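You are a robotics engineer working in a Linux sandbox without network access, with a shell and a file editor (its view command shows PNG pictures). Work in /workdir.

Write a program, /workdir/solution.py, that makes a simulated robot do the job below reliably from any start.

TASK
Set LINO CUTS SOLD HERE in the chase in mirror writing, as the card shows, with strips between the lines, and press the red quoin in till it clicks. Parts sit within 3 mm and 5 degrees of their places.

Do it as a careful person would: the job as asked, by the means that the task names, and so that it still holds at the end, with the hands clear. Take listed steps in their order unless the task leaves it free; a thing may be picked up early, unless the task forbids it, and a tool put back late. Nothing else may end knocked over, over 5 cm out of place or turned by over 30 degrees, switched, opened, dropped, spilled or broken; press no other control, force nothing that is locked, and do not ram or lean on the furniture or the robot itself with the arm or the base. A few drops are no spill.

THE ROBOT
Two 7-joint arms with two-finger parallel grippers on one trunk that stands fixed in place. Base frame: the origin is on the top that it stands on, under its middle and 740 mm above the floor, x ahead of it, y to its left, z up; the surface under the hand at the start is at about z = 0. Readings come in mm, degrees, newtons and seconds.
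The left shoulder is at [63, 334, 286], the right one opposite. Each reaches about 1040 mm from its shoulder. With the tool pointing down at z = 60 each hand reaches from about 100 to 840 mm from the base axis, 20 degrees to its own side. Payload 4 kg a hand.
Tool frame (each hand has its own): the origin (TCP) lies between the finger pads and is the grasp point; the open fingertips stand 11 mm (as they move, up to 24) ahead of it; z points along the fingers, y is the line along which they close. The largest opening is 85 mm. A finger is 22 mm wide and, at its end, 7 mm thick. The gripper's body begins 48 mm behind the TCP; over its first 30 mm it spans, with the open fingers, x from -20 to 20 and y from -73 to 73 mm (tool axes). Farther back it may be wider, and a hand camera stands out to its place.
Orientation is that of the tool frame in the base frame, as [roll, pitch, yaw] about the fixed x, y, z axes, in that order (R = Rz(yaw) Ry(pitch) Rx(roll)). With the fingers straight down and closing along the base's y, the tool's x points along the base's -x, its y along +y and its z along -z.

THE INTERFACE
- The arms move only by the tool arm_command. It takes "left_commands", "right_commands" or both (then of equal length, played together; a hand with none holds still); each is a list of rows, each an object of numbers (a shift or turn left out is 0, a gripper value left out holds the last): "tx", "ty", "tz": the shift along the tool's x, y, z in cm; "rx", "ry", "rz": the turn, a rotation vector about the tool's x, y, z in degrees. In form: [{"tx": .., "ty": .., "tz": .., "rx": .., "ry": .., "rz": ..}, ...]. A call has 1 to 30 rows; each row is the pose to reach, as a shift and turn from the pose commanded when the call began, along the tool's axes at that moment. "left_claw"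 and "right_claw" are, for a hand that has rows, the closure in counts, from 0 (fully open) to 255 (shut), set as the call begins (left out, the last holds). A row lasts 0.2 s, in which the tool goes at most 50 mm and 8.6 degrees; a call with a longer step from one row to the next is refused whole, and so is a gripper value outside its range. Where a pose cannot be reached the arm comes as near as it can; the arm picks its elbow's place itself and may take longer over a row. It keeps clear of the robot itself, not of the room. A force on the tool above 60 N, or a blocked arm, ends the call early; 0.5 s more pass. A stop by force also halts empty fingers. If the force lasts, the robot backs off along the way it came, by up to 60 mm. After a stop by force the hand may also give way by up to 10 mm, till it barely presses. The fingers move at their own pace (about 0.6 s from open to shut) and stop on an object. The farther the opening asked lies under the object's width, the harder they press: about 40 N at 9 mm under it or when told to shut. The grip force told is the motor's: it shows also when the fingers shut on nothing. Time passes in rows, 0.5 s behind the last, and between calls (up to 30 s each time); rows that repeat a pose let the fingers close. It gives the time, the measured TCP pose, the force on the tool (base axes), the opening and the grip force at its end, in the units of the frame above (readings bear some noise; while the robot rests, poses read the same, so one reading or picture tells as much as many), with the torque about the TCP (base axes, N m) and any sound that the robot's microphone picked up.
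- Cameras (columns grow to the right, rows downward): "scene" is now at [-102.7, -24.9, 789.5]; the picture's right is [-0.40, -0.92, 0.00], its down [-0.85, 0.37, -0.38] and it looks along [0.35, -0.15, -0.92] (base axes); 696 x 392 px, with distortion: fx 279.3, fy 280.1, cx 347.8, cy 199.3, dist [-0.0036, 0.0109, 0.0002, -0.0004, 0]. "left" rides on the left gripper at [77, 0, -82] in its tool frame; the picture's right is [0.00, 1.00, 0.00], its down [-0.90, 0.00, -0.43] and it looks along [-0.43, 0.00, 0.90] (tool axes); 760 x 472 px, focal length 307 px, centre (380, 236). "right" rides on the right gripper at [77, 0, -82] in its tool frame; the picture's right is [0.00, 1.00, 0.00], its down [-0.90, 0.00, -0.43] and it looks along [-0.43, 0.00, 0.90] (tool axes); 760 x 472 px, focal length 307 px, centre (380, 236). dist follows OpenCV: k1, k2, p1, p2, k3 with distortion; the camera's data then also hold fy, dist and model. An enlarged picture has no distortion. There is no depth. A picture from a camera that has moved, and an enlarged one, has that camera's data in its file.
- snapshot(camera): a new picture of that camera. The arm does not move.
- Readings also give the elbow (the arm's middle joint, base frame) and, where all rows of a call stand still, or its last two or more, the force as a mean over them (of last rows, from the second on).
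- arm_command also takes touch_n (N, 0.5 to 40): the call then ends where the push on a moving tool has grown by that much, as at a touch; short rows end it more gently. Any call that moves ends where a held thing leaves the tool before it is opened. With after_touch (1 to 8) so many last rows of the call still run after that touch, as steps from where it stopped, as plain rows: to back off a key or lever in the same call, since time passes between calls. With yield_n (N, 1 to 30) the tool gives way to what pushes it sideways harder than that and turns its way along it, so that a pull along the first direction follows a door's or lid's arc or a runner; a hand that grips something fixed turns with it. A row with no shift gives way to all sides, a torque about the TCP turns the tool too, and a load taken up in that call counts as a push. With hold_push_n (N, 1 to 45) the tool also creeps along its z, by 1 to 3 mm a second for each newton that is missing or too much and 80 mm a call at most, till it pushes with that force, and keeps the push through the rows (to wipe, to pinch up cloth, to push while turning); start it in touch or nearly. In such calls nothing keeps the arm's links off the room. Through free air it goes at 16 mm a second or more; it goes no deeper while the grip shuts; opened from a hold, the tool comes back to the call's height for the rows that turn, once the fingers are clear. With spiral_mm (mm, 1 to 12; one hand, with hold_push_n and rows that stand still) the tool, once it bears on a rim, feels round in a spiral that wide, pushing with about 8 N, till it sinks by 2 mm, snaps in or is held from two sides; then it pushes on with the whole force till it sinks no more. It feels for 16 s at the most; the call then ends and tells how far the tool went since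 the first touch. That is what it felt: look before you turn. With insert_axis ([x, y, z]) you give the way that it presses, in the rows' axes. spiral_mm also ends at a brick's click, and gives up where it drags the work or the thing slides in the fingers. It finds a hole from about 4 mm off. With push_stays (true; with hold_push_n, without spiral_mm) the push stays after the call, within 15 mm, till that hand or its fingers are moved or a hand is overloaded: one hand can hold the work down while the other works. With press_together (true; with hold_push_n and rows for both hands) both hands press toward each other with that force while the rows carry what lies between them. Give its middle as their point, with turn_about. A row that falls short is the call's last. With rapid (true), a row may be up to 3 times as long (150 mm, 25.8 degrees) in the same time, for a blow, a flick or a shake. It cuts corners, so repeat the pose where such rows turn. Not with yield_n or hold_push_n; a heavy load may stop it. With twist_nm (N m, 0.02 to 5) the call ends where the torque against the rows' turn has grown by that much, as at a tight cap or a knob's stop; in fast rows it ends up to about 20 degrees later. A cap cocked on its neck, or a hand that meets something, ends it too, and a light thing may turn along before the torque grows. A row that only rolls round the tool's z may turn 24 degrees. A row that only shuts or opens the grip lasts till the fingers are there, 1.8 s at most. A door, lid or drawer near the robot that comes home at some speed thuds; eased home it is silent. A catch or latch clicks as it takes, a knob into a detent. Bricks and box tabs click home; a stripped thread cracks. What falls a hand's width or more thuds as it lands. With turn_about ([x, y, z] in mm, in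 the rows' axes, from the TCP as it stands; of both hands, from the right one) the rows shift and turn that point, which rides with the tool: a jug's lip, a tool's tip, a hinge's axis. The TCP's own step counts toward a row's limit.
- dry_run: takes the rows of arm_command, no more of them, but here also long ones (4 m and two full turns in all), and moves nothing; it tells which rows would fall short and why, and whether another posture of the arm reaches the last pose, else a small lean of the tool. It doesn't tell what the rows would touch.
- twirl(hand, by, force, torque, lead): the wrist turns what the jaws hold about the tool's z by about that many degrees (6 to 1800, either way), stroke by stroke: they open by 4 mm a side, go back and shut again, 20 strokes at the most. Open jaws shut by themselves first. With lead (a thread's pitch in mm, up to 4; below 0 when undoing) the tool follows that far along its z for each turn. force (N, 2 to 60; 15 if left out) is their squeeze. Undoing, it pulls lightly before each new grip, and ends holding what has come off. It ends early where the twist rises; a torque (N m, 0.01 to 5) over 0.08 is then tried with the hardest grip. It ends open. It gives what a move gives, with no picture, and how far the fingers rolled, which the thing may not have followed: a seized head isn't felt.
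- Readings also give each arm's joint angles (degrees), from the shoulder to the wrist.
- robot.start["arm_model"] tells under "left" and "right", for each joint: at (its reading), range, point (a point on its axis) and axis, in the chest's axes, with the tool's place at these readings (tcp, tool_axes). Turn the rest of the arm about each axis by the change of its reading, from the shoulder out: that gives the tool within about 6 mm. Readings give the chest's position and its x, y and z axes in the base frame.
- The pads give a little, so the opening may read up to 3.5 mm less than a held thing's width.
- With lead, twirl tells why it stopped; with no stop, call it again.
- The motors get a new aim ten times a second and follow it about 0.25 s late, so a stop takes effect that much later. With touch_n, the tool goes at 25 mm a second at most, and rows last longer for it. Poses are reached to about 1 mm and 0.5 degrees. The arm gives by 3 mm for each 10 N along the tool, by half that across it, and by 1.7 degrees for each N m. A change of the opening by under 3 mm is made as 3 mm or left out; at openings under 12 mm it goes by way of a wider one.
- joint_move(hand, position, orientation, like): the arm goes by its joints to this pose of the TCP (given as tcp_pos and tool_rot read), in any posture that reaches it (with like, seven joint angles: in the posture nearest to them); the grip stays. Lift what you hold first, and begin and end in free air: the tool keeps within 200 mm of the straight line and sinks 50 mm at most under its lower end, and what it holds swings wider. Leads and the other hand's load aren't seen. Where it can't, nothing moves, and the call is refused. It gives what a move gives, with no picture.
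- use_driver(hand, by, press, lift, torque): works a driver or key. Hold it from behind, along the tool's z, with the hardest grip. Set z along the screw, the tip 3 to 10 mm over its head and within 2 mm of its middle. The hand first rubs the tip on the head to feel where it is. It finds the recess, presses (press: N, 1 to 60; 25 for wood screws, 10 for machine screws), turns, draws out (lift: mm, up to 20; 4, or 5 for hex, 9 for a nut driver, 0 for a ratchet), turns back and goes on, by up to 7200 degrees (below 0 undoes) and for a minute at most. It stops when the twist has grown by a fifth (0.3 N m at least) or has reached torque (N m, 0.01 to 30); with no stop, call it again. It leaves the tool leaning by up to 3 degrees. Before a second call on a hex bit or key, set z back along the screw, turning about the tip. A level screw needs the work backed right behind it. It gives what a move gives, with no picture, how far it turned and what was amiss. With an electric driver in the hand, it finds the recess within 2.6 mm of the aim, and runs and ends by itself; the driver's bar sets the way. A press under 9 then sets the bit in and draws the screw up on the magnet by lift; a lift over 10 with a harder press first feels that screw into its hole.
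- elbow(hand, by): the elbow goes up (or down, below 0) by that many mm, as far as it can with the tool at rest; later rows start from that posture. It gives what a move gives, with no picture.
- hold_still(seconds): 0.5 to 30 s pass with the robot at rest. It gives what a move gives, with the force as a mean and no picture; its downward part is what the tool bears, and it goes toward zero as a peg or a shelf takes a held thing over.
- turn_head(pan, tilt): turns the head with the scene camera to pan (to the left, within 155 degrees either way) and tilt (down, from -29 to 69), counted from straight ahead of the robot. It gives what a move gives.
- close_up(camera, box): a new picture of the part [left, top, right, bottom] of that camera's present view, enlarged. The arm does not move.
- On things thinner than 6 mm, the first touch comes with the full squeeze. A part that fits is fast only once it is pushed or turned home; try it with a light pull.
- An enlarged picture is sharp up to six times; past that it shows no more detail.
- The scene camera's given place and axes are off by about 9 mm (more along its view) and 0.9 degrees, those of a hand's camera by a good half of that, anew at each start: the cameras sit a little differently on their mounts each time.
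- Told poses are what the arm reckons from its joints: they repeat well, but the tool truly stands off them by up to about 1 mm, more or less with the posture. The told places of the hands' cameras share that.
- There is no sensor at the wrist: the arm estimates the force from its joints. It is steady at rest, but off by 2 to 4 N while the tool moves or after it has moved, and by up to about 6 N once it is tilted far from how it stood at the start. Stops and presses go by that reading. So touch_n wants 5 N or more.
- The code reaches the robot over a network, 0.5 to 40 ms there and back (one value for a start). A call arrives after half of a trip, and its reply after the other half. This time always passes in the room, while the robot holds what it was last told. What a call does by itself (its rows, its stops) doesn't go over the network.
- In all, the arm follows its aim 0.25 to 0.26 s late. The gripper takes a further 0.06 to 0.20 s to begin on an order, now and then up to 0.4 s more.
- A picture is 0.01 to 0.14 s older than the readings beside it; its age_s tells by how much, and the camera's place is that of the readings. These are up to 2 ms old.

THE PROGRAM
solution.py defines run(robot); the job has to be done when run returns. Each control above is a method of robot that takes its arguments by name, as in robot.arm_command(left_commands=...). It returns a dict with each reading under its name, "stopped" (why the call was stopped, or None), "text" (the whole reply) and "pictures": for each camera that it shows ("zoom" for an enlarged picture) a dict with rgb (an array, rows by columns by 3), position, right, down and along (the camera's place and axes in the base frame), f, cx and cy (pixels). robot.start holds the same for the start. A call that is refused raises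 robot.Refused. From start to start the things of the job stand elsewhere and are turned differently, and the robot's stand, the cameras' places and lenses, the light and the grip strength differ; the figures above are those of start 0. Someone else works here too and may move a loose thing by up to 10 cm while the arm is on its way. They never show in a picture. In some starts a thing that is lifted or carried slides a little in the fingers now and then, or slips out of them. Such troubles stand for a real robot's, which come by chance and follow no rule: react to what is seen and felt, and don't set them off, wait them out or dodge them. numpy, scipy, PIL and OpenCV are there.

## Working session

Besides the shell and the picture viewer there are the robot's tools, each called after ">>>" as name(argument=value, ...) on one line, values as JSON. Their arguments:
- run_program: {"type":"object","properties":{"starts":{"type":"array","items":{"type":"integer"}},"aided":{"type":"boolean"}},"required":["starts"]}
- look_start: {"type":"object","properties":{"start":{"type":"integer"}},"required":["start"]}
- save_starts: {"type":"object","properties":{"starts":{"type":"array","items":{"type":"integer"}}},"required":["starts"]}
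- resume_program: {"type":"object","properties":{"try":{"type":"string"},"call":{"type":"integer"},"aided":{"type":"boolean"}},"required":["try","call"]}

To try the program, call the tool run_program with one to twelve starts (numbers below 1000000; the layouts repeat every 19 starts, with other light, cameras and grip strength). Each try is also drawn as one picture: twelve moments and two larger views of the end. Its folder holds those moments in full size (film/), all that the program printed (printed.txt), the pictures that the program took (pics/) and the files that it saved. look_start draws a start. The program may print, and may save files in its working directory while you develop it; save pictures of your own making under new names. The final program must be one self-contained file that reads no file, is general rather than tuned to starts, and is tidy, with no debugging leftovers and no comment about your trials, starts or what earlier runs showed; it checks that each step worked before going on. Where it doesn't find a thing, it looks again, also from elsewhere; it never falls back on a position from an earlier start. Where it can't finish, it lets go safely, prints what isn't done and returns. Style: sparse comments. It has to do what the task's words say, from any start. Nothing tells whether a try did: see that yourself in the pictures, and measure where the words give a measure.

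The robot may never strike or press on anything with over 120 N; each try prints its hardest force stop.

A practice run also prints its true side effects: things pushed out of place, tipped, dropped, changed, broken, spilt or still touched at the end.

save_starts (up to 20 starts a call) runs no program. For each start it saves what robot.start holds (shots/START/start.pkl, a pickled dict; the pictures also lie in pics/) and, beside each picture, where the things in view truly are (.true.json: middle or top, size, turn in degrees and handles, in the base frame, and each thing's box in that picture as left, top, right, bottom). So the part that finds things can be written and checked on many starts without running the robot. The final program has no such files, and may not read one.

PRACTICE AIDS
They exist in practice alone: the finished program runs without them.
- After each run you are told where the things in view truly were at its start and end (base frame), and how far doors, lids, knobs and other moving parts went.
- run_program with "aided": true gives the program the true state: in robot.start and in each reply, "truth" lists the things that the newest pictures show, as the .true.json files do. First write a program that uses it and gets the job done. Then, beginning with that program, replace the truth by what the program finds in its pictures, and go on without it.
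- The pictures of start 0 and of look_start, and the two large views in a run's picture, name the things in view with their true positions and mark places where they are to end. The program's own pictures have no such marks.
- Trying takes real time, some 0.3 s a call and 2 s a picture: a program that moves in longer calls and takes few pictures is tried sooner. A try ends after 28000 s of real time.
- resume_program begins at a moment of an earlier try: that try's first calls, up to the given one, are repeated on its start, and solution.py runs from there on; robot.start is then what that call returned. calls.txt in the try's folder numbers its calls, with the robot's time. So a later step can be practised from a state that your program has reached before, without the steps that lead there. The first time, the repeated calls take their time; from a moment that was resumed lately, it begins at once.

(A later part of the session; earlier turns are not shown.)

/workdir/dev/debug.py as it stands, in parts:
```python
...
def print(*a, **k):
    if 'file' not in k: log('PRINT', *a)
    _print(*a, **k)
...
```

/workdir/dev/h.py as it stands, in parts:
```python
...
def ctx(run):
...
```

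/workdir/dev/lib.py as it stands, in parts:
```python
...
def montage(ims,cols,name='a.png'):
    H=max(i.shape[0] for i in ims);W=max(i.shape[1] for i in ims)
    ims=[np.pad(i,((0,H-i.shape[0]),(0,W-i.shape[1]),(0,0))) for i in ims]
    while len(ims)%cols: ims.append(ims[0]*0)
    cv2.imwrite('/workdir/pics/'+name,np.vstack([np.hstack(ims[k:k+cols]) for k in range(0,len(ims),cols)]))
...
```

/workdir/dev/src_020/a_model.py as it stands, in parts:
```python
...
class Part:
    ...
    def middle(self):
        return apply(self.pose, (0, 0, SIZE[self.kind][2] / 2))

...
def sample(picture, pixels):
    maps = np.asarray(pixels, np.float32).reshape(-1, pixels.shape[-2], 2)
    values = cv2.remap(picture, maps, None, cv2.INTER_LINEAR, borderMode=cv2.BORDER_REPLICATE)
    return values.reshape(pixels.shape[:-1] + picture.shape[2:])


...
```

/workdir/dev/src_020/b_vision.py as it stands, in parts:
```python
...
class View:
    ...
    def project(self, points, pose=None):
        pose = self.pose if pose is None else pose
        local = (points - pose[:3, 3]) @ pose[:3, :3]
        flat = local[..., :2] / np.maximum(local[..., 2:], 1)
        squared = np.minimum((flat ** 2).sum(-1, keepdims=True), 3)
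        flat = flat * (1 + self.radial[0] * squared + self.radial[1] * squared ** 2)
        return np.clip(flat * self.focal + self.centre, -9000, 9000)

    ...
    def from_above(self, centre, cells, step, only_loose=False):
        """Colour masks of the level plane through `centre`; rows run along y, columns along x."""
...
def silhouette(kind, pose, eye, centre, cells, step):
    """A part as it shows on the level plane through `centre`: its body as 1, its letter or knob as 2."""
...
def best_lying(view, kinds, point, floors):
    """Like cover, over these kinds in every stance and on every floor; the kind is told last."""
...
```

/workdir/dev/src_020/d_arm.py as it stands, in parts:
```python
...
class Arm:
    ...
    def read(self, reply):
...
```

```bash
cd /workdir; cat dev/src/f_job.py
```

```text
# ---------------------------------------------------------------- the job

class Job:
    def __init__(self, robot):
        self.robot, self.room = robot, Room()
        self.left, self.right = self.arms = [Arm(robot, side, self.room) for side in ("left", "right")]
        self.left.other, self.right.other = self.right, self.left
        self.scene, self.active = Camera(robot, "scene", self.room), self.left
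        self.slots, self.unclear, self.failed, self.searches = layout(), [], [], 0

    # -- finding things

    def see_board(self, camera, view, name):
        pose, score = find_board(view, name)
        if name == "card" and 0.2 < score < 0.75:
            pose, score = find_board(camera.enlarge(apply(pose, (0, 60, 100)), view.grain(pose[:3, 3]) / 1.2), name)
        if score > 0.45:
            self.room.boards[name] = pose

    def map_room(self):
        room, view = self.room, self.scene.look()
        for name in BOARDS:
            self.see_board(self.scene, view, name)
        if room.boards:
            room.wall, room.outline = find_wall(view, room.boards), table_outline(view)
        return view

    def get_bearings(self):
        room = self.room
        for pan, tilt in ((0, 62), (-30, 55), (30, 55), (0, 45)):
            self.robot.turn_head(pan=pan, tilt=tilt)
            view = self.map_room()
            room.chase = find_chase(view) if room.chase is None else room.chase
            if room.chase is not None and "sheet" in room.boards:
                break
        else:
            raise Trouble("the chase and the instruction sheet were not both found")
        for arm in self.arms:
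            arm.get_clear()
            arm.at_rest = arm.bulk()
        for arm in self.arms:
            arm.park()
        self.map_room()
        for arm in self.arms:
            if room.off_wall(SHOULDER[arm.side]) > 250:
                self.calibrate_hand(arm)
        if not any(arm.calibrated for arm in self.arms):
            raise Trouble("neither hand's camera gets a steady view of the chase")
        self.clear_hands()
        view = self.scene.enlarge(room.chase[:3, 3], 1.6)
        seen = find_chase(view, room.chase)
        if seen is not None:
            self.scene.fix = calibrate([view], [seen], room.chase)[0]
            self.map_room()
        self.find_card()

    def find_card(self):
        sheet = self.room.boards["sheet"]
        for arm, x in product(self.arms[::-1], (330, 220)):
            if "card" not in self.room.boards:
                self.use(arm)
                if arm.face(apply(sheet, (x, -20, 60)), 420, yaw_of(sheet) + 90):
                    self.see_board(arm.camera, arm.camera.look(), "card")

    def calibrate_hand(self, arm):
        """Finds how the hand's camera truly sits, from views of the empty chase from all sides."""
        self.use(arm)
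        for _ in range(2):
            offset = self.room.chase[:3, 3] - SHOULDER[arm.side]
            outward, views, seen = np.degrees(np.arctan2(offset[1], offset[0])), [], []
            for turn, distance in ((50, 260), (120, 190), (180, 310), (240, 190), (310, 240)):
                if arm.face(self.room.chase[:3, 3], distance, outward + turn):
                    view = arm.camera.look()
                    chase = find_chase(view, self.room.chase)
                    if chase is not None:
                        views.append(view), seen.append(chase)
                        self.room.chase = chase
            if len(views) >= 3:
                fix, chase, misfit = calibrate(views, seen)
                if misfit < 0.6:
                    arm.camera.fix, arm.calibrated, self.room.chase = fix, True, chase
                    return
            self.find_chase_again()
            self.use(arm)

    def find_chase_again(self):
        self.clear_hands()
        chase = find_chase(self.scene.look(), None, self.room.filled_to())
        self.room.chase = self.room.chase if chase is None else chase

    def on_table(self, point):
        return cv2.pointPolygonTest(self.room.outline, (float(point[0]), float(point[1])), True) > 8

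    def accounted(self, name, point):
        """Whether a spot of colour belongs to a known part; a strip's fringe may pass for wood."""
        return any(part.distance(point) < (11 if colour_of(part.kind) == name else 5 if part.stands_on_table() else -99)
                   for part in self.room.loose)

    def refresh(self, view):
        """Finds anew the known parts that a view shows from near by; those that it found."""
        room = self.room
        room.loose = [part for part in room.loose if view.from_above(part.middle(), 2, 2.5)["table"].mean() < 0.6]
        return [part for part in room.loose
                if view.grain(part.middle()) < 1.1 and view.shows(part.middle())[0] and find_again(view, part)]

    def identify_stray(self, view, name, point):
        """The missing part that lies at a spot, tipped over or on the chase; or None."""
        room, kinds = self.room, tuple(kind for kind in self.missing() if colour_of(kind) == name)
        if not 0 < len(kinds) < 3:
            return None
        quoin, floors = Part("quoin", room.chase @ self.slots[-1].pose), room.floors(point)
        if name == "quoin" and quoin.distance(point) < 11:
            return quoin if len(self.remaining()) == 1 and sits_at(view, name, quoin.pose) else None
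        face_up = floors[0] and identify(view, kinds, point, floors[0])
        _, share, pose, kind = best_lying(view, kinds, point, floors)
        return face_up or (Part(kind, pose) if share > 0.4 else None)

    def look_around(self, camera):
        """Brings the list of loose parts up to date with all that a camera shows."""
        room, view = self.room, camera.look()
        self.refresh(view)
        closes, doubtful = [], []
        for name, point in spots(view, (room.outline.min(0), room.outline.max(0)), room.chase):
            wanted = self.on_table(point) and (name != "quoin" or name in self.missing())
            if not wanted or view.grain(point) > (2 if camera.arm else 4.5) or self.accounted(name, point):
                continue
            ring = point + (35 if name == "wood" else 70) * np.array([(1, 0, 0), (-1, 0, 0), (0, 1, 0), (0, -1, 0)])
            close = next((close for close in closes if close.shows(ring).all()), None)
            if close is None:
                close = camera.enlarge(point, view.grain(point) / 0.7)
                closes.append(close)
            part = None if on_chase(room.chase, point) else identify(close, kinds_of(name), point)
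            if part:
                room.loose = [other for other in room.loose if apart(other.pose, part.pose) > 14] + [part]
            doubtful.append((name, point, close))
        self.unclear = []
        for name, point, close in doubtful:
            if not self.accounted(name, point):
                part = self.identify_stray(close, name, point)
                room.loose += [part] if part else []
                self.unclear += [] if part else [point]

    def missing(self):
        known = Counter(part.kind for part in self.room.loose + self.room.done)
        return list(Counter(slot.kind for slot in self.slots) - known)

    def face(self, point, distance):
        """The arm that has brought its camera over a point, or None."""
        for arm in sorted(self.arms, key=lambda arm: abs(np.linalg.norm(point - SHOULDER[arm.side]) - 500)
                          + 400 * (not arm.calibrated) + 80 * (arm is not self.active)):
            self.use(arm)
            if arm.face(point, distance):
                return arm
        return None

    def search(self):
        """Looks for the missing parts, first with the scene camera and then with the hands."""
        room = self.room
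        self.clear_hands()
        self.look_around(self.scene)
        if not self.missing():
            return
        bare, points = table_map(self.scene.look())
        hidden = [point for point in points[::8, ::8][cv2.blur(bare.astype(np.float32), (9, 9))[::8, ::8] < 0.3]
                  if self.on_table(point) and room.off_wall(point) > 150]
        places = self.unclear + sorted(hidden, key=lambda point: np.linalg.norm(point - room.chase[:3, 3]))
        while places:
            arm = self.face(places[0], 260)
            if arm:
                self.look_around(arm.camera)
                if not self.missing():
                    return
            places = [point for point in places if np.linalg.norm(point - places[0]) > 110]
        self.searches += 1
        if self.searches > 1:
            raise Lost(f"no {self.missing()[0]} was found")
        room.loose = []

    # -- handling parts

    def use(self, arm):
        arm.other.park()
        self.active = arm

    def clear_hands(self):
        self.active.park()
        self.active.other.park()

    def slot_plans(self, part, slot):
        """(cost, arm, grip, flip) for each way to hold a part in its slot, leaning only if the slot needs it."""
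        for lean in (0, 6, 12, 18):
            flips, grips = zip(*setting_grips(part, lean))
            goals = [self.room.chase @ frame(slot.x, slot.y - slot.setback, BED, flip) for flip in flips]
            plans = [(cost + grip.cost + 12 * (arm is not self.active), arm, grip, flip) for arm in self.arms if arm.calibrated
                     for cost, grip, flip in zip(strain(arm, grips, goals, self.room.chase, 6), grips, flips) if np.isfinite(cost)]
            if plans:
                return plans
        raise Lost(f"no hand reaches the place of the {slot.kind}")

    def setting_plans(self, part, slot):
        """Those of the slot's plans with which the part can be taken from where it lies."""
        plans = []
        for arm, group in groupby(self.slot_plans(part, slot) if self.room.lies_level(part) else [], lambda plan: plan[1]):
            costs, _, grips, flips = zip(*group)
            costs += strain(arm, grips, [part.pose] * len(grips), part) + [self.penalty(arm, grip) for grip in grips]
            plans += [plan for plan in zip(costs, [arm] * len(grips), grips, flips) if np.isfinite(plan[0])]
        return plans

    def fetching_plans(self, part, turns):
        """(cost, arm, grip, stance) for each way to take a part and lay it down so that it needs so many more turns."""
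        grips, plans = turning_grips(part) if part.turns_needed() else fetching_grips(part), []
        for arm in self.arms:
            for cost, grip in zip(strain(arm, grips, [part.pose] * len(grips), part), grips):
                if np.isfinite(cost):
                    cost += grip.cost + self.penalty(arm, grip) + 150 * (not arm.calibrated)
                    plans += [(cost + slant(lying.pose @ grip.pose @ DOWN) / 2, arm, grip, lying.pose)
                              for lying in landings(grip) if lying.turns_needed() == turns]
        return plans

    def penalty(self, arm, grip):
        """Grips like those that have failed on a part are tried last."""
        tool = grip.part.pose @ grip.pose
        return sum(60 for side, pose in self.failed if side == arm.side and apart(pose, tool) < 25
                   and np.linalg.norm(untwist(relative(pose, tool))[3:]) < 15)

    def free_places(self, kind):
        """Bare places on the table with room for such a part, those near the chase first."""
        bare, points = table_map(self.scene.look())
        room, needed = cv2.distanceTransform(bare, cv2.DIST_L2, 5)[::5, ::5] * 5, 50 if kind in WIDTH else 75
        places = [point for point in points[::5, ::5][room > needed]
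                  if all(part.distance(point) > needed for part in self.room.loose)]
        return sorted(places, key=lambda point: np.linalg.norm(point - self.room.chase[:3, 3]))[:200:2]

    def prospects(self, part):
        """How hard it is to take the next step with a part that lies so."""
        slot = next((slot for slot in self.remaining() if slot.kind == part.kind), None)
        if part.turns_needed():
            plans = self.fetching_plans(part, part.turns_needed() - 1)
        else:
            plans = self.setting_plans(part, slot) if slot else [[0]]
        return min((plan[0] for plan in plans), default=np.inf)

    def resting_places(self, arm, grip, lying, places):
        """(cost, pose) for some poses on the table to which this grip can bring its part."""
        poses = [frame(*place, yaw) @ lying for place in places for yaw in range(0, 360, 30)]
        costs = strain(arm, [grip] * len(poses), poses, grip.part) + np.arange(len(poses)) // 12
        found = []
        for index in [index for index in np.argsort(costs) if np.isfinite(costs[index])][:120:2]:
            found.append((costs[index] + min(self.prospects(settled(grip.part.kind, poses[index])), NO_WAY), poses[index]))
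            if sum(cost < NO_WAY for cost, _ in found) > 7:
                break
        return found

    def fetch(self, parts):
        """Tries to stand one of the parts up, or to shift it to where an arm can go on with it; whether there is a way."""
        self.clear_hands()
        places = self.free_places(parts[0].kind)
        for turns in range(3):
            plans = [plan for part in parts for plan in self.fetching_plans(part, turns)]
            for _, arm, grip, lying in sorted(plans, key=lambda plan: plan[0])[:12]:
                found = [(cost, pose) for cost, pose in self.resting_places(arm, grip, lying, places) if cost < NO_WAY]
                if found:
                    if self.approach(arm, grip):
                        self.pick(arm, grip)
                        self.put_down(arm, found)
                    return True
        return False

    def bring_near(self, parts):
        """Fetches one of the parts; if all are hemmed in, goes nearer to the boards or shifts a neighbour."""
        room = self.room
        if self.fetch(parts):
            return
        neighbours = [other for other in room.loose if other not in parts
                      and any(apart(other.pose, part.pose) < 90 for part in parts)]
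        if any(self.fetch([other]) for other in neighbours):
            return
        if room.doubt < 0:
            raise Lost(f"no hand can get at the {parts[0].kind}")
        room.doubt -= 4.5

    def approach(self, arm, grip):
        """Brings the open hand over a part and looks; whether the grip can be made as planned."""
        part, planned = grip.part, grip.part.pose
        self.use(arm)
        self.failed.append((arm.side, planned @ grip.pose))
        arm.travel(grip.tools(planned)[-1], grip.opening)
        view = arm.camera.look()
        found = part in self.refresh(view)
        hidden = part in self.room.loose and part.stands_on_table() and not view.unscreened(part.outline()).all()
        if not found and not hidden:
            self.room.loose = [other for other in self.room.loose if other is not part]
            self.look_around(arm.camera)
            return False
        self.failed.pop()
        shift, turn = np.linalg.norm(untwist(relative(planned, part.pose)).reshape(2, 3), axis=1)
        if shift > 20 or turn > 10:
            return False
        return min(gap.min() for gap in arm.room_at(grip.tools(part.pose), hand_shape(grip.opening), part)) > -1

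    def pick(self, arm, grip):
        part = grip.part
        low, _, high = grip.tools(part.pose)
        self.failed.append((arm.side, low))
        self.room.loose.remove(part)
        arm.follow(arm.line([frame(z=-HOVER / 3) @ high], 12))
        if arm.follow(arm.line([low], 4.5), touch_n=8)["stopped"]:
            raise Trouble(f"the fingers met something on their way down to the {part.kind}")
        arm.grip(max(grip.width - 12, 0))
        if not -5 < arm.gap - grip.width < 8:
            arm.let_go(grip.opening - arm.gap)
            raise Trouble(f"the fingers did not close squarely on the {part.kind}")
        arm.held, arm.seen = Part(part.kind, relative(arm.tool, part.pose)), None
        self.failed.pop()

    def put_down(self, arm, places):
        held = arm.held
        arm.rise(HOVER)
        goals = [frame(z=HOVER) @ pose @ np.linalg.inv(held.pose) for _, pose in places]
        if not places or not arm.travel_to_best(goals, [cost for cost, _ in places]):
            raise Trouble(f"there is no way to put the {held.kind} down")
        low = frame(z=-HOVER) @ arm.aim
        arm.follow(arm.line([frame(z=12) @ low], 10))
        arm.follow(arm.line([low], 2), touch_n=6)
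        self.room.loose.append(settled(held.kind, min((pose for _, pose in places), key=lambda pose: abs(pose - low @ held.pose).sum())))
        arm.let_go(12)
        arm.rise()

    def see_chase(self, view, slot):
        """Finds the chase anew, most truly at the slot."""
        edges = chase_edges(self.room.filled_to())
        rough, _ = view.fit(edges, self.room.chase, (6, 3))
        chase, share = view.fit(edges, rough, (2, 1.2), (5, 5, 0.3, 0.3, 0.3, 3))
        if share < 0.5:
            raise Trouble("the chase is not where it was")
        self.room.chase = frame(*apply(chase, (slot.x, slot.y, RIM))[:2], 0, yaw_of(chase)) @ frame(-slot.x, -slot.y)
        return self.room.chase

    def place(self, arm, slot, flip):
        def tool(pose):
            return self.room.chase @ pose @ frame(yaw=flip) @ np.linalg.inv(arm.held.pose)

        arm.see_held()
        arm.rise(HOVER)
        arm.travel(tool(frame(slot.x - 3, slot.y - slot.setback - 3, HOVER)))
        self.see_chase(arm.camera.look(), slot)
        arm.see_held()
        first, *tools = [tool(pose) for pose in slot.way_in()]
        arm.follow(arm.line([first], 8))
        for force in (12, 18, 24):
            stopped = arm.follow(arm.line(tools, 2.5), touch_n=force)["stopped"]
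            now, goal = (apply(pose, arm.held.pose[:3, 3]) for pose in (arm.tool, tools[-1]))
            if now[2] < BED + 2.3 or slot.kind != "strip" and (not stopped or now[2] < BED + 5):
                arm.let_go(8)
                return arm.rise(HOVER)
            if now[2] > RIM - 1.2:
                break
            # It has entered but rubs, and the hand has given way; or a strip's free end has caught on the rim.
            shift = now - goal + 2 * (slot.kind == "strip") * self.room.chase[:3, 0]
            tools = [frame(*shift) @ tools[-1], frame(*shift[:2]) @ tools[-1]]
        raise Trouble(f"the {slot.kind} met something on its way in")

    def push_strip(self, arm, slot, setback):
        """Slides the strip up to the line with the thin ends of the shut fingers, and draws them well back."""
        def tips(back, z=BED + 7):
            return arm.tips_at(apply(self.room.chase, (0, slot.y - 15 - back, z)))

        arm.follow(arm.line([tips(setback + 7, 34)], 6), 0)
        if not arm.follow(arm.line([tips(setback + 7), tips(6)], 4), touch_n=10)["stopped"]:
            arm.follow(arm.line([tips(-2)], 1), touch_n=8)
        away = frame(*-9 * self.room.chase[:3, 1]) @ arm.aim
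        arm.follow(arm.line([away], 4) + [away] + arm.line([frame(z=HOVER) @ away], 10, away), touch_n=25)

    def press_quoin(self, arm, slot):
        """Presses on the quoin's knob with the shut fingers, harder each time, until it clicks and stays in."""
        top = arm.tips_at(apply(self.room.chase @ slot.pose, (0, 0, KNOB[2])))
        for _ in range(3):
            arm.follow(arm.line([frame(z=16) @ top], 6) + [frame(z=16) @ top] * 3, 0)
            arm.follow(arm.line([top], 1.5), touch_n=6)
            for force in (18, 27, 36, 45, 45):
                arm.follow([arm.aim] * 12, hold_push_n=force, insert_axis=(-arm.aim[2, :3]).tolist())
                if self.room.locked:
                    break
            # The arm has given under the push, which is eased off slowly.
            arm.follow(arm.line([frame(z=force / 2 + 3) @ arm.aim], force / 30))
            arm.rise()
            if self.room.locked:
                return
        raise Trouble("the quoin does not click in")

    def misplaced(self, arm, slots):
        """The slots whose part is not seen in place, neither from here nor from two other sides."""
        for turn in (None, 60, -120):
            middle = apply(self.room.chase, np.mean([slot.pose[:3, 3] for slot in slots], axis=0))
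            if turn is None or arm.face(middle, 210, state_of(arm.aim)[3] + turn):
                view = arm.camera.look()
                slots = [slot for slot in slots if not sits_at(view, slot.kind, self.see_chase(view, slot) @ slot.pose)]
            if not slots:
                break
        return slots

    def finish(self, arm, slot, setback):
        """Pushes a strip or the quoin home, and checks that the part sits in its place."""
        if slot.kind == "quoin":
            self.press_quoin(arm, slot)
        for _ in range(3 if slot.kind == "strip" else 1):
            over = arm.aim
            if slot.kind == "strip":
                self.push_strip(arm, slot, setback)
            if not self.misplaced(arm, [slot]):
                return self.room.done.append(slot)
            arm.travel(frame(z=15) @ over)
        raise Trouble(f"the {slot.kind} does not sit in its place")

    def lies_ready(self, part, slot):
        """Whether a part lies in its place, or in the chase so that it only has to be pushed home."""
        place = relative(self.room.chase @ slot.pose, part.pose)
        leeway = 2 if slot.kind in WIDTH else 4.5
        room_behind = slot.y + INNER[1] - 32 if slot.kind == "strip" else leeway
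        square = (abs(place[0, 0]) if slot.kind in SYMMETRIC else place[0, 0]) > 1 - (leeway / 35) ** 2
        return (part.kind == slot.kind and square and slant(place) < 3 * leeway - 2
                and abs(place[0, 3]) < leeway and -room_behind < place[1, 3] < leeway and place[2, 3] < leeway + 1.5)

    def advance(self, slot):
        """Sets the slot's part, or else takes a step toward it."""
        room = self.room
        if self.missing():
            return self.search()
        parts = room.strays()[:1] or [part for part in room.loose if part.kind == slot.kind]
        if self.lies_ready(parts[0], slot):
            _, arm, grip, flip = min(self.slot_plans(parts[0], slot), key=lambda plan: plan[0])
            setback = max(slot.y - relative(room.chase, parts[0].pose)[1, 3], 0)
            self.use(arm)
            arm.travel(room.chase @ frame(slot.x, slot.y - setback, HOVER, flip) @ grip.pose)
            self.see_chase(arm.camera.look(), slot)
            room.loose.remove(parts[0])
            return self.finish(arm, slot, setback)
        plans = [plan for part in parts if part.kind == slot.kind for plan in self.setting_plans(part, slot)]
        if not plans:
            return self.bring_near(parts)
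        _, arm, grip, flip = min(plans, key=lambda plan: plan[0])
        if self.approach(arm, grip):
            self.pick(arm, grip)
            self.place(arm, slot, flip)
            self.finish(arm, slot, slot.setback)

    def empty_hand(self):
        arm = self.active
        if arm.held:
            arm.rise(HOVER)
            now = Part(arm.held.kind, arm.tool @ arm.held.pose)
            grip = Grip(now, frame(), arm.width, 7, 0)
            grip.pose, places = np.linalg.inv(arm.held.pose), self.free_places(now.kind)
            self.put_down(arm, [place for lying in landings(grip) for place in self.resting_places(arm, grip, lying.pose, places)])
        arm.rise()

    def take_stock(self):
        """After a mishap: empties the hand, and finds the chase, what is set in it and the loose parts anew."""
        room = self.room
        self.empty_hand()
        self.find_chase_again()
        self.look_around(self.scene)
        arm = self.face(room.chase[:3, 3], 240)
        if arm and arm.calibrated:
            latest = [slot for slot in room.done if slot.y < room.filled_to() + 20]
            wrong = self.misplaced(arm, latest) if latest else []
            room.done = [slot for slot in room.done if slot not in wrong]
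            room.loose = [part for part in room.loose if part not in room.strays()]
            self.look_around(arm.camera)

    def inspect(self):
        """Looks the locked forme over and takes the hands away."""
        room = self.room
        arm = self.face(room.chase[:3, 3], 240) or self.active
        wrong = self.misplaced(arm, [slot for slot in self.slots if slot.kind != "strip"])
        self.clear_hands()
        if not room.locked:
            room.done.remove(self.slots[-1])
            raise Trouble("the quoin has come loose")
        if wrong:
            room.done = [slot for slot in room.done if slot not in wrong]
            raise Lost("not every part is in its place")

    def remaining(self):
        return [slot for slot in self.slots if slot not in self.room.done]

    def work(self):
        tries, ready, shaken = Counter(), False, False
        while True:
            slot = next(iter(self.remaining()), None)
            tries[slot] += 1 if ready else 6
            if tries[slot] > 30:
                raise Lost("too many tries have failed")
            try:
                if not ready:
                    self.get_bearings()
                    tries.clear()
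                elif shaken:
                    self.take_stock()
                elif slot:
                    self.room.doubt = 14.0 if tries[slot] == 1 else self.room.doubt
                    self.advance(slot)
                else:
                    return self.inspect()
                ready, shaken = True, False
            except Trouble as trouble:
                print(f"Trying again: {trouble}.")
                shaken = True

    def give_up(self):
        for step in (self.empty_hand, self.clear_hands):
            with suppress(Trouble, Lost, self.robot.Refused):
                if self.room.wall is not None and self.room.chase is not None:
                    step()


def run(robot):
    job = Job(robot)
    try:
        job.work()
        print("Done: the lines are set and the quoin has clicked in.")
    except (Trouble, Lost, robot.Refused) as trouble:
        job.give_up()
        print(f"Not done: {trouble}. Not in place: {', '.join(slot.kind for slot in job.remaining()) or 'nothing'}.")
```

```bash
cd /workdir; cat dev/debug.py dev/drops.py dev/lib.py dev/sl.sh dev/ends.py; ls runs | tail -30
```

```text
import time, pickle, traceback
np.set_printoptions(suppress=True, precision=2, linewidth=200)
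_LOG = open('log.txt', 'w'); _N = [0]; _T0 = time.time(); _POSES = {}
def log(*a): print(f'[{_N[0]} {time.time()-_T0:.0f}s]', *a, file=_LOG, flush=True)
class _Robot:
    def __init__(s, r): s.r = r; s.start = r.start; s.Refused = r.Refused; s.truth = r.start.get('truth')
    def __getattr__(s, name):
        def call(**kw):
            _N[0] += 1
            reply = getattr(s.r, name)(**kw)
            if reply.get('truth'): s.truth = reply['truth']
            if name in ('snapshot', 'close_up'): _POSES[_N[0]] = (name, kw, {k: v for k, v in reply.items() if k not in ('pictures', 'text')})
            extra = {k: v for k, v in reply.items() if not k.startswith(('left', 'right', 'chest', 'head', 'stopped in')) and k not in ('text', 'pictures', 'clock', 'truth') and v}
            if name in ('elbow', 'joint_move'): log('   ', name, np.round(reply[kw['hand']+'_joint angles']).astype(int), reply[kw['hand']+'_tcp_pos'], extra or '')
            if name == 'arm_command':
                h = 'left' if 'left_commands' in kw else 'right'
                log('   ', h[0], len(kw[h+'_commands']), {k: v for k, v in kw.items() if 'commands' not in k} or '', reply[h+'_tcp_pos'], reply[h+'_tool_rot'], 'F', reply[h+'_contact_force'], 'gap', reply[h+'_finger_gap'], 'q', np.round(reply[h+'_joint angles']).astype(int), extra or '')
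            return reply
        return call
def _trace(cls, name, show=lambda *a, **k: '', after=lambda r, *a, **k: ''):
    f = getattr(cls, name)
    def g(*a, **k):
        log(name, show(*a, **k))
        r = f(*a, **k)
        t = after(r, *a, **k)
        if t: log(name, '->', t)
        return r
    setattr(cls, name, g)
def _p(pose): return np.r_[pose[:3, 3], yaw_of(pose)].round(1)
def _parts(job): return ' '.join(f'{p.kind}({p.pose[0,3]:.0f},{p.pose[1,3]:.0f},{yaw_of(p.pose):.0f}{'' if p.stands_on_table() else ',z%.0f,s%.0f' % (p.pose[2,3], slant(p.pose))})' for p in job.room.loose)
_trace(Job, 'calibrate_hand', lambda j, a: a.side, lambda r, j, a: f'{a.camera.fix} {_p(j.room.chase)}')
_trace(Job, 'get_bearings', after=lambda r, j: f'scene {j.scene.fix} boards { {k: _p(v) for k, v in j.room.boards.items()} } wall {_p(j.room.wall)}')
_trace(Job, 'look_around', lambda j, c: c.name, lambda r, j, c: f'{len(j.room.loose)} {_parts(j)} unclear {[p[:2].round().tolist() for p in j.unclear]}')
_trace(Job, 'search', lambda j: j.missing())
_trace(Job, 'find_card')
_trace(Job, 'fetch', lambda j, p: p[0].kind)
_trace(Job, 'approach', lambda j, a, g: f'{a.side} {g.part.kind} {_p(g.part.pose)} tool {state_of(g.part.pose @ g.pose).round()} open {g.opening}', lambda r, j, a, g: f'{r} {_p(g.part.pose)} slant {slant(g.part.pose):.1f}')
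_trace(Job, 'put_down', after=lambda r, j, a, p: f'{_p(j.room.loose[-1].pose)} slant {slant(j.room.loose[-1].pose):.0f}')
_trace(Job, 'take_stock', after=lambda r, j: f'done {len(j.room.done)}')
_trace(Job, 'identify_stray', lambda j, v, n, p: f'{n} {p}', lambda r, *a: r and f'{r.kind} {_p(r.pose)} slant {slant(r.pose):.1f}')
_trace(Job, 'place', lambda j, a, s, *r: s.kind)
_trace(Job, 'empty_hand')
_fit = View.fit; _SH = []; _FITS = []; _sits = sits_at
def sits_at(view, kind, place):
    _FITS.clear(); r = _sits(view, kind, place); p, s = max(_FITS, key=lambda f: f[1], default=(place, 0)); log('  SET', kind, untwist(relative(place, p))[[0, 1, 5]], round(s, 2), '' if r else 'NO'); return r
def _logged_fit(self, edges, pose, reaches, freedom=LEVEL):
    r = _fit(self, edges, pose, reaches, freedom); _SH.append(float(r[1]))
    who = traceback.extract_stack(limit=2)[0].name
    if who == 'sits_at' or traceback.extract_stack(limit=3)[0].name == 'sits_at': _FITS.append(r)
    if who in ('see_chase',) and reaches[0] == 2 and r[1] < 0.75: log('  fit', who, untwist(relative(pose, r[0])), round(r[1], 2))
    return r
View.fit = _logged_fit
_held = Arm.see_held
def _seen(self):
    before = self.held.pose.copy(); first = self.seen is None
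    try: _held(self)
    finally: log('  HELD', 'first' if first else 'later', self.held.kind, untwist(relative(before, self.held.pose)), [round(x, 2) for x in _SH[-(1 if first else 8):]])
Arm.see_held = _seen
_print = print
def print(*a, **k):
    if 'file' not in k: log('PRINT', *a)
    _print(*a, **k)
_run = run
def run(robot):
    try: _run(_Robot(robot))
    finally: pickle.dump(_POSES, open('poses.pkl', 'wb'))
    _print(f'calls {_N[0]}, {time.time()-_T0:.0f} s')
_ARM = {}
_place = Job.place; _travel = Arm.travel
def _drop_place(self, arm, slot, flip):
    if 'rng' not in _ARM:
        _ARM['rng'] = np.random.default_rng(int(self.robot.start['pictures']['scene']['rgb'].astype(int).sum()) % 100000)
        _ARM['slots'] = set(_ARM['rng'].choice(20, 4, replace=False).tolist())
    index = self.slots.index(slot)
    _ARM['on'] = index in _ARM['slots']; _ARM['slots'].discard(index)
    return _place(self, arm, slot, flip)
def _drop_travel(self, goal, opening=None):
    if not (self.held and _ARM.pop('on', False)): return _travel(self, goal, opening)
    stops = self.route(goal, opening, self.room.shunned()) or self.route(goal, opening)
    poses = np.vstack([between(a, b, 8) for a, b in zip(stops, stops[1:])] + [[goal]])
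    left = np.cumsum(np.linalg.norm(np.diff(poses[::-1, :3, 3], axis=0), axis=1))[::-1]
    d = _ARM['rng'].uniform(5, 90); cut = int(np.argmax(left < d))
    _travel(self, poses[cut], opening)
    kind = self.held.kind; where = relative(self.room.chase, self.tool @ self.held.pose)
    rest = list(poses[cut::3])[:6] + [goal]; rest = self.line([rest[-2]], 30)
    self.follow(rest, self.width + 8); self.held = None
    self.follow([self.aim] * 3, max(self.width - 12, 0))
    log('DROP', kind, round(d), _p(where))
    _ARM['report'] = kind
    raise Trouble(f'(injected) {kind} dropped')
Job.place = _drop_place; Arm.travel = _drop_travel
_stock = Job.take_stock
def _stock2(self):
    _stock(self)
    if self.robot.truth and _ARM.get('report'):
        kind = _ARM.pop('report')
        for t in self.robot.truth:
            n = t['name'].split()
            if (n[1].upper() == kind or n[1] == kind): log('TRUTH', t['name'], t['centre'], t.get('yaw'), relative(self.room.chase, frame(*t['centre']))[:3, 3].round())
Job.take_stock = _stock2
import glob,pickle,json,time,sys
for _f in sorted(glob.glob('/workdir/dev/src/*.py')): exec(compile(open(_f).read(),_f,'exec'))
View.__init__.__defaults__=(Room(),)
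def room_of(B):
    r=Room(); r.boards=B; return r
np.set_printoptions(suppress=True,precision=2,linewidth=200)
def truth(s):
    th={}
    for c in ['scene','left','right']:
        for x in json.load(open(f'/workdir/shots/{s}/pics/000_{c}.true.json'))['things']: th[(x['name'],tuple(x['centre']))]=x
    return [(x['name'].split()[1].upper() if 'letter' in x['name'] else x['name'].split()[1],frame(*x['centre'][:2],0,x['yaw'])) for x in th.values()]
def start(s): return pickle.load(open(f'/workdir/shots/{s}/start.pkl','rb'))
def draw(im,view,pts,col=(0,0,255),s=1):
    for u,v in (view.project(pts)+.5)*s-.5: cv2.circle(im,(int(round(u*16)),int(round(v*16))),12,col,-1,cv2.LINE_AA,4)
def montage(ims,cols,name='a.png'):
    H=max(i.shape[0] for i in ims);W=max(i.shape[1] for i in ims)
    ims=[np.pad(i,((0,H-i.shape[0]),(0,W-i.shape[1]),(0,0))) for i in ims]
    while len(ims)%cols: ims.append(ims[0]*0)
    cv2.imwrite('/workdir/pics/'+name,np.vstack([np.hstack(ims[k:k+cols]) for k in range(0,len(ims),cols)]))
def loadpic(path):
    p=json.load(open(path.replace('.png','.json'))); p['rgb']=cv2.imread(path)[:,:,::-1].copy(); return p
def picmap(run):
    calls=[int(l.split()[0]) for l in open(f'/workdir/runs/{run}/calls.txt') if l.split()[-1] in('snapshot','close_up')]
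    files=sorted([f for f in glob.glob(f'/workdir/runs/{run}/pics/*.png') if not f.split('/')[-1].startswith('000')],key=lambda f:int(f.split('/')[-1].split('_')[0]))
    return dict(zip(calls,files))
# sl.sh run from to : short log
awk -v a=$2 -v b=$3 '{n=substr($1,2)+0; if(n>=a && n<=b) print}' /workdir/runs/$1/log.txt | grep -vE "^\[[0-9]+ [0-9]+s\]     |look_around (left|right|scene)|empty_hand|take_stock $|put_down $|identify_stray wood \[ *-[78]" | sed -E 's/ [A-Za-z]+\(-?[0-9]+,-?[0-9]+,-?[0-9]+\)//g; s/ +/ /g; s/\[([0-9]+) [0-9]+s\]/\1/' | cut -c1-${4:-170}
# last hand view of each try, rectified over the chase
exec(open('/workdir/dev/lib.py').read())
import re
ims=[]
for run in sorted(sum([glob.glob(f'/workdir/runs/{a}*') for a in sys.argv[1:]],[])):
    s=int(run.split('start')[1])%19; ch=[x for k,x in truth(s) if k=='chase'][0]@frame(y=-16.3)
    files=sorted([f for f in glob.glob(f'{run}/pics/*.png') if 'zoom' not in f and 'scene' not in f],key=lambda f:int(f.split('/')[-1].split('_')[0]))
    p=loadpic(files[-1]); v=View(p,np.zeros(6),1); c,sh=v.fit(chase_edges(-60),ch,(15,9,5,3,1.5),(50,50,5,1,1,30))
    x,y=np.meshgrid(np.arange(-75,75,.5),np.arange(120,-120,-.5))
    im=sample(v.rgb,v.project(apply(c,np.dstack([x,y,0*x+26])))).astype(np.uint8)[:,:,::-1].copy()
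    cv2.putText(im,run.split('/')[-1],(4,14),0,0.5,(0,255,255),1); ims.append(im)
montage(ims,min(6,len(ims)))
018_start17
018_start18
018_start4
018_start5
018_start6
018_start8
019_start11
019_start14
019_start15
019_start16
019_start19
019_start20
019_start21
019_start22
019_start28
019_start5
019_start6
019_start8
020_start10
020_start11
020_start12
020_start13
020_start14
020_start18
020_start20
020_start4
020_start6
020_start7
020_start8
020_start9
```

```bash
cd /workdir; bash dev/sl.sh 020_start20 1150 1330 200 | head -70; echo ----; bash dev/sl.sh 020_start4 150 330 200 | head -60
```

```text
1152 approach -> True [414.2 261.5 -0. 159.3] slant 0.0
1155 place H
1156 HELD first H [ 0.43 0.11 0. -0. 0. 0.26] [0.82]
1160 HELD later H [-0.11 0.12 0.2 0.03 -0.23 0.08] [0.8, 0.8, 0.32, 0.19, 0.19, 0.2, 0.14, 0.16]
1165 SET H [ 0.64 -0.53 -0.11] 0.7 
1165 approach left E [ 360.3 -207.4 0. -28.3] tool [ 359. -206. 37. 152. 0. 0.] open 54
1173 approach -> True [ 360.2 -206.8 0. -28.2] slant 0.0
1176 place E
1177 HELD first E [ 0.02 -0.15 0. -0. -0. 0.22] [0.91]
1182 HELD later E [-0.05 -0.01 0.1 -0.02 0.01 -0.03] [0.85, 0.85, 0.84, 0.41, 0.12, 0.13, 0.07, 0.06]
1187 SET E [-0.95 -0.28 0.5 ] 0.77 
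1187 approach right R [247.5 210.4 0. -34.9] tool [247. 211. 37. -35. 0. -0.] open 54
1197 approach -> True [247.8 209.1 0. -36.8] slant 0.0
1200 place R
1201 HELD first R [-0.3 -0.23 0. 0. 0. -0.33] [0.87]
1207 HELD later R [ 0.06 -0.05 0.01 -0.05 0.08 -0.04] [0.78, 0.78, 0.24, 0.22, 0.21, 0.15, 0.12, 0.0]
1212 SET R [-0.22 -0.49 1.3 ] 0.77 
1212 fetch E
1218 approach right E [136.7 275.1 0. -55.4] tool [141. 268. 31. 125. 16. 11.] open 54
1223 approach -> True [137.6 274.8 0. -55.7] slant 0.0
1233 put_down -> [350. -25. 0. 0.] slant 0
1233 approach right E [350. -25. 0. 0.] tool [348. -25. 37. 0. 0. 0.] open 54
1238 approach -> True [351.2 -25.6 0. 0.3] slant 0.0
1241 place E
1242 HELD first E [-0.17 -0.56 0. -0. -0. -0.1 ] [0.77]
1248 DROP E 21 [-59.8 -65.8 45.9 87.1]
1248 PRINT Trying again: (injected) E dropped.
1255 identify_stray wood [453.5 -22.5 12. ]
1255 identify_stray -> E [457.8 -19.4 11.5 26. ] slant 90.0
1255 look_around -> 2 quoin(362,-304,34,z11,s90) E(458,-19,26,z12,s90) unclear []
1258 SET H [ 0.39 -0.38 -0.11] 0.72 
1258 SET E [-0.17 -0.79 -0.2 ] 0.87 
1258 SET R [-0.35 -0.81 -1.34] 0.88 
1259 look_around -> 2 quoin(362,-304,34,z11,s90) E(458,-19,26,z12,s90) unclear []
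1259 take_stock -> done 18
1259 fetch E
1262 approach left E [457.8 -19.4 11.5 26. ] tool [ 432. -32. 28. -154. 20. -40.] open 54
1270 approach -> False [439.3 -23.6 11.5 24. ] slant 90.0
1270 fetch E
1281 approach left E [439.3 -23.6 11.5 24. ] tool [450. -19. 35. 24. 0. 0.] open 54
1285 approach -> False [457.6 -15.8 11.5 24. ] slant 90.0
1285 fetch E
1290 approach left E [457.6 -15.8 11.5 24. ] tool [ 432. -27. 28. -156. 18. -41.] open 54
1300 approach -> False [438.9 -23.5 11.5 24. ] slant 90.0
1300 fetch E
1310 approach left E [438.9 -23.5 11.5 24. ] tool [449. -19. 35. 24. 0. 0.] open 54
1314 approach -> False [457.1 -15.4 11.5 26. ] slant 90.0
1314 fetch E
1319 approach left E [457.1 -15.4 11.5 26. ] tool [ 432. -28. 28. -154. 20. -40.] open 54
1330 approach -> False [439.5 -23.4 11.5 24. ] slant 90.0
1330 fetch E
----
150 HELD first O [ 0.08 0.81 0. -0. 0. -0.27] [0.68]
155 HELD later O [ 0.11 -0.04 0.62 -0.07 -0.53 0.01] [0.78, 0.56, 0.52, 0.09, 0.11, 0.13, 0.09, 0.09]
160 SET O [ 0.63 -0.25 -0.06] 0.83 
160 approach left strip [377. -40.5 0. 79.1] tool [ 377. -40. 29. -101. 0. -0.] open 40
166 approach -> True [376.4 -40.4 0. 79.5] slant 0.0
169 place strip
170 HELD first strip [ 0.11 -0.83 0. 0. 0. 0.57] [0.71]
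176 HELD later strip [ 0.24 -0.05 0.3 -0.01 0.09 0.07] [0.94, 0.94, 0.94, 0.87, 0.85, 0.84, 0.32, 0.31]
185 SET strip [0. 0. 0.] 0 
185 fetch C
188 approach left C [96.2 -8.1 0. 0.9] tool [ 100. -8. 32. -179. -0. 10.] open 54
191 approach -> True [95.7 -7.6 0. 1.9] slant 0.0
200 put_down -> [200. -75. 0. 0.] slant 0
200 approach left C [200. -75. 0. 0.] tool [199. -75. 37. 180. 0. 0.] open 54
202 approach -> True [200.6 -75.5 0. 0.5] slant 0.0
205 place C
206 HELD first C [-0.38 0.21 0. -0. -0. 0.21] [0.85]
211 DROP C 50 [77.8 10.5 53.1 42.3]
211 PRINT Trying again: (injected) C dropped.
217 identify_stray wood [ 312.5 -310.5 12. ]
217 identify_stray -> C [ 315.8 -302.6 12.5 44. ] slant 90.0
217 look_around -> 15 C(316,-303,44,z12,s90) unclear []
220 SET strip [-0. 0. -0.] 0 
222 look_around -> 15 C(317,-302,44,z12,s90) unclear [[-80.0, -518.0]]
222 take_stock -> done 5
222 TRUTH letter c block [308.0, -308.0, 13.0] 45.0 [111. 32. 13.]
222 fetch C
225 approach left C [ 316.8 -301.6 12.5 44. ] tool [ 309. -310. 36. 44. 0. 0.] open 54
229 approach -> False [ 317.2 -300.5 12.5 -136. ] slant 90.0
229 fetch C
234 approach left C [ 317.2 -300.5 12.5 -136. ] tool [ 309. -308. 36. -136. 0. 0.] open 54
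238 approach -> True [ 316.4 -301.7 12.5 -138. ] slant 90.0
251 put_down -> [188.5 -75. 12.5 0. ] slant 90
251 fetch C
257 approach left C [188.5 -75. 12.5 0. ] tool [217. -75. 29. 0. 0. 45.] open 54
274 approach -> False [209.9 -75. 12.5 180. ] slant 90.0
274 fetch C
292 approach left C [209.9 -75. 12.5 180. ] tool [198. -75. 37. 90. -0. 0.] open 47.0
296 approach -> True [208.9 -75. 12.5 180. ] slant 90.0
305 put_down -> [ 380.8 -15. 12.5 -120. ] slant 90
305 fetch C
310 approach left C [ 380.8 -15. 12.5 -120. ] tool [ 365. -43. 24. -120. 52. -30.] open 54
318 approach -> False [369.1 -35.5 12.5 60. ] slant 90.0
318 fetch C
328 approach left C [369.1 -35.5 12.5 60. ] tool [383. -11. 29. 60. -39. 23.] open 54
```

```bash
cd /workdir; cat > dev/t40.py <<'E'
exec(open('/workdir/dev/h.py').read())
cases=[('020_start20',1255,(448,-21),'E'),('020_start20',1270,(448,-21),'E'),('020_start20',1285,(448,-21),'E'),('020_start4',229,(308,-308),'C'),('020_start4',274,(199,-75),'C'),('020_start4',296,(199,-75),'C')]
ims=[]
for run,call,xy,kind in cases:
    C=ctx(run); call=max(k for k in C['M'] if k<=call); v,tool=C['view'](call)
    centre=np.r_[xy,12.]
    m=v.from_above(centre,40,1.0,only_loose=True)
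    rgb=sample(v.rgb,v.project(m['points'])).clip(0,255).astype(np.uint8)[:,:,::-1]
    a,sh,pose,_=best_lying(v,[kind],centre,(0,))
    c2=Part(kind,pose).middle()
    sil=silhouette(kind,pose,v.pose[:3,3],centre,40,1.0)
    print(run,call,C['M'][call].split('/')[-1],a,sh,pose[:3,3],pose[:3,2],v.pose[:3,3]-centre)
    row=[rgb]+[np.dstack([(m[n]*255).clip(0,255).astype(np.uint8)]*3) for n in ('wood','grey','table','strip')]+[np.dstack([(sil==2)*255,(sil==1)*200,(sil==1)*200]).astype(np.uint8)]
    ims+=[cv2.resize(i[::-1],None,fx=2.6,fy=2.6,interpolation=cv2.INTER_NEAREST) for i in row]
montage(ims,6)
E
python3 dev/t40.py
```

```text
020_start20 1255 1304_zoom.png 1107.8685 0.8848790177902855 [458.4 -19.1  11.5] [-0.9  -0.44  0.  ] [-534.18   20.94  776.72]
020_start20 1270 1319_left.png 738.91815 0.92249457160483 [439.57 -23.82  11.5 ] [0.91 0.41 0.  ] [-12.89 -11.71 177.12]
020_start20 1285 1334_left.png 976.291 0.8655062195257093 [457.29 -15.87  11.5 ] [-0.9  -0.44  0.  ] [-77.59 -29.93 146.18]
020_start4 229 264_left.png 965.3998 0.861195165275145 [ 316.16 -300.9    12.5 ] [-0.72 -0.69  0.  ] [-54.88 -53.66 154.85]
020_start4 274 312_left.png 686.6563 0.8164759940964997 [210.5 -75.   12.5] [-1.  0.  0.] [ 26.89   1.29 177.31]
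020_start4 296 335_left.png 896.4005 0.8456608610333137 [208.5 -75.   12.5] [-1.  0.  0.] [ -1.85 -76.87 155.25]
```

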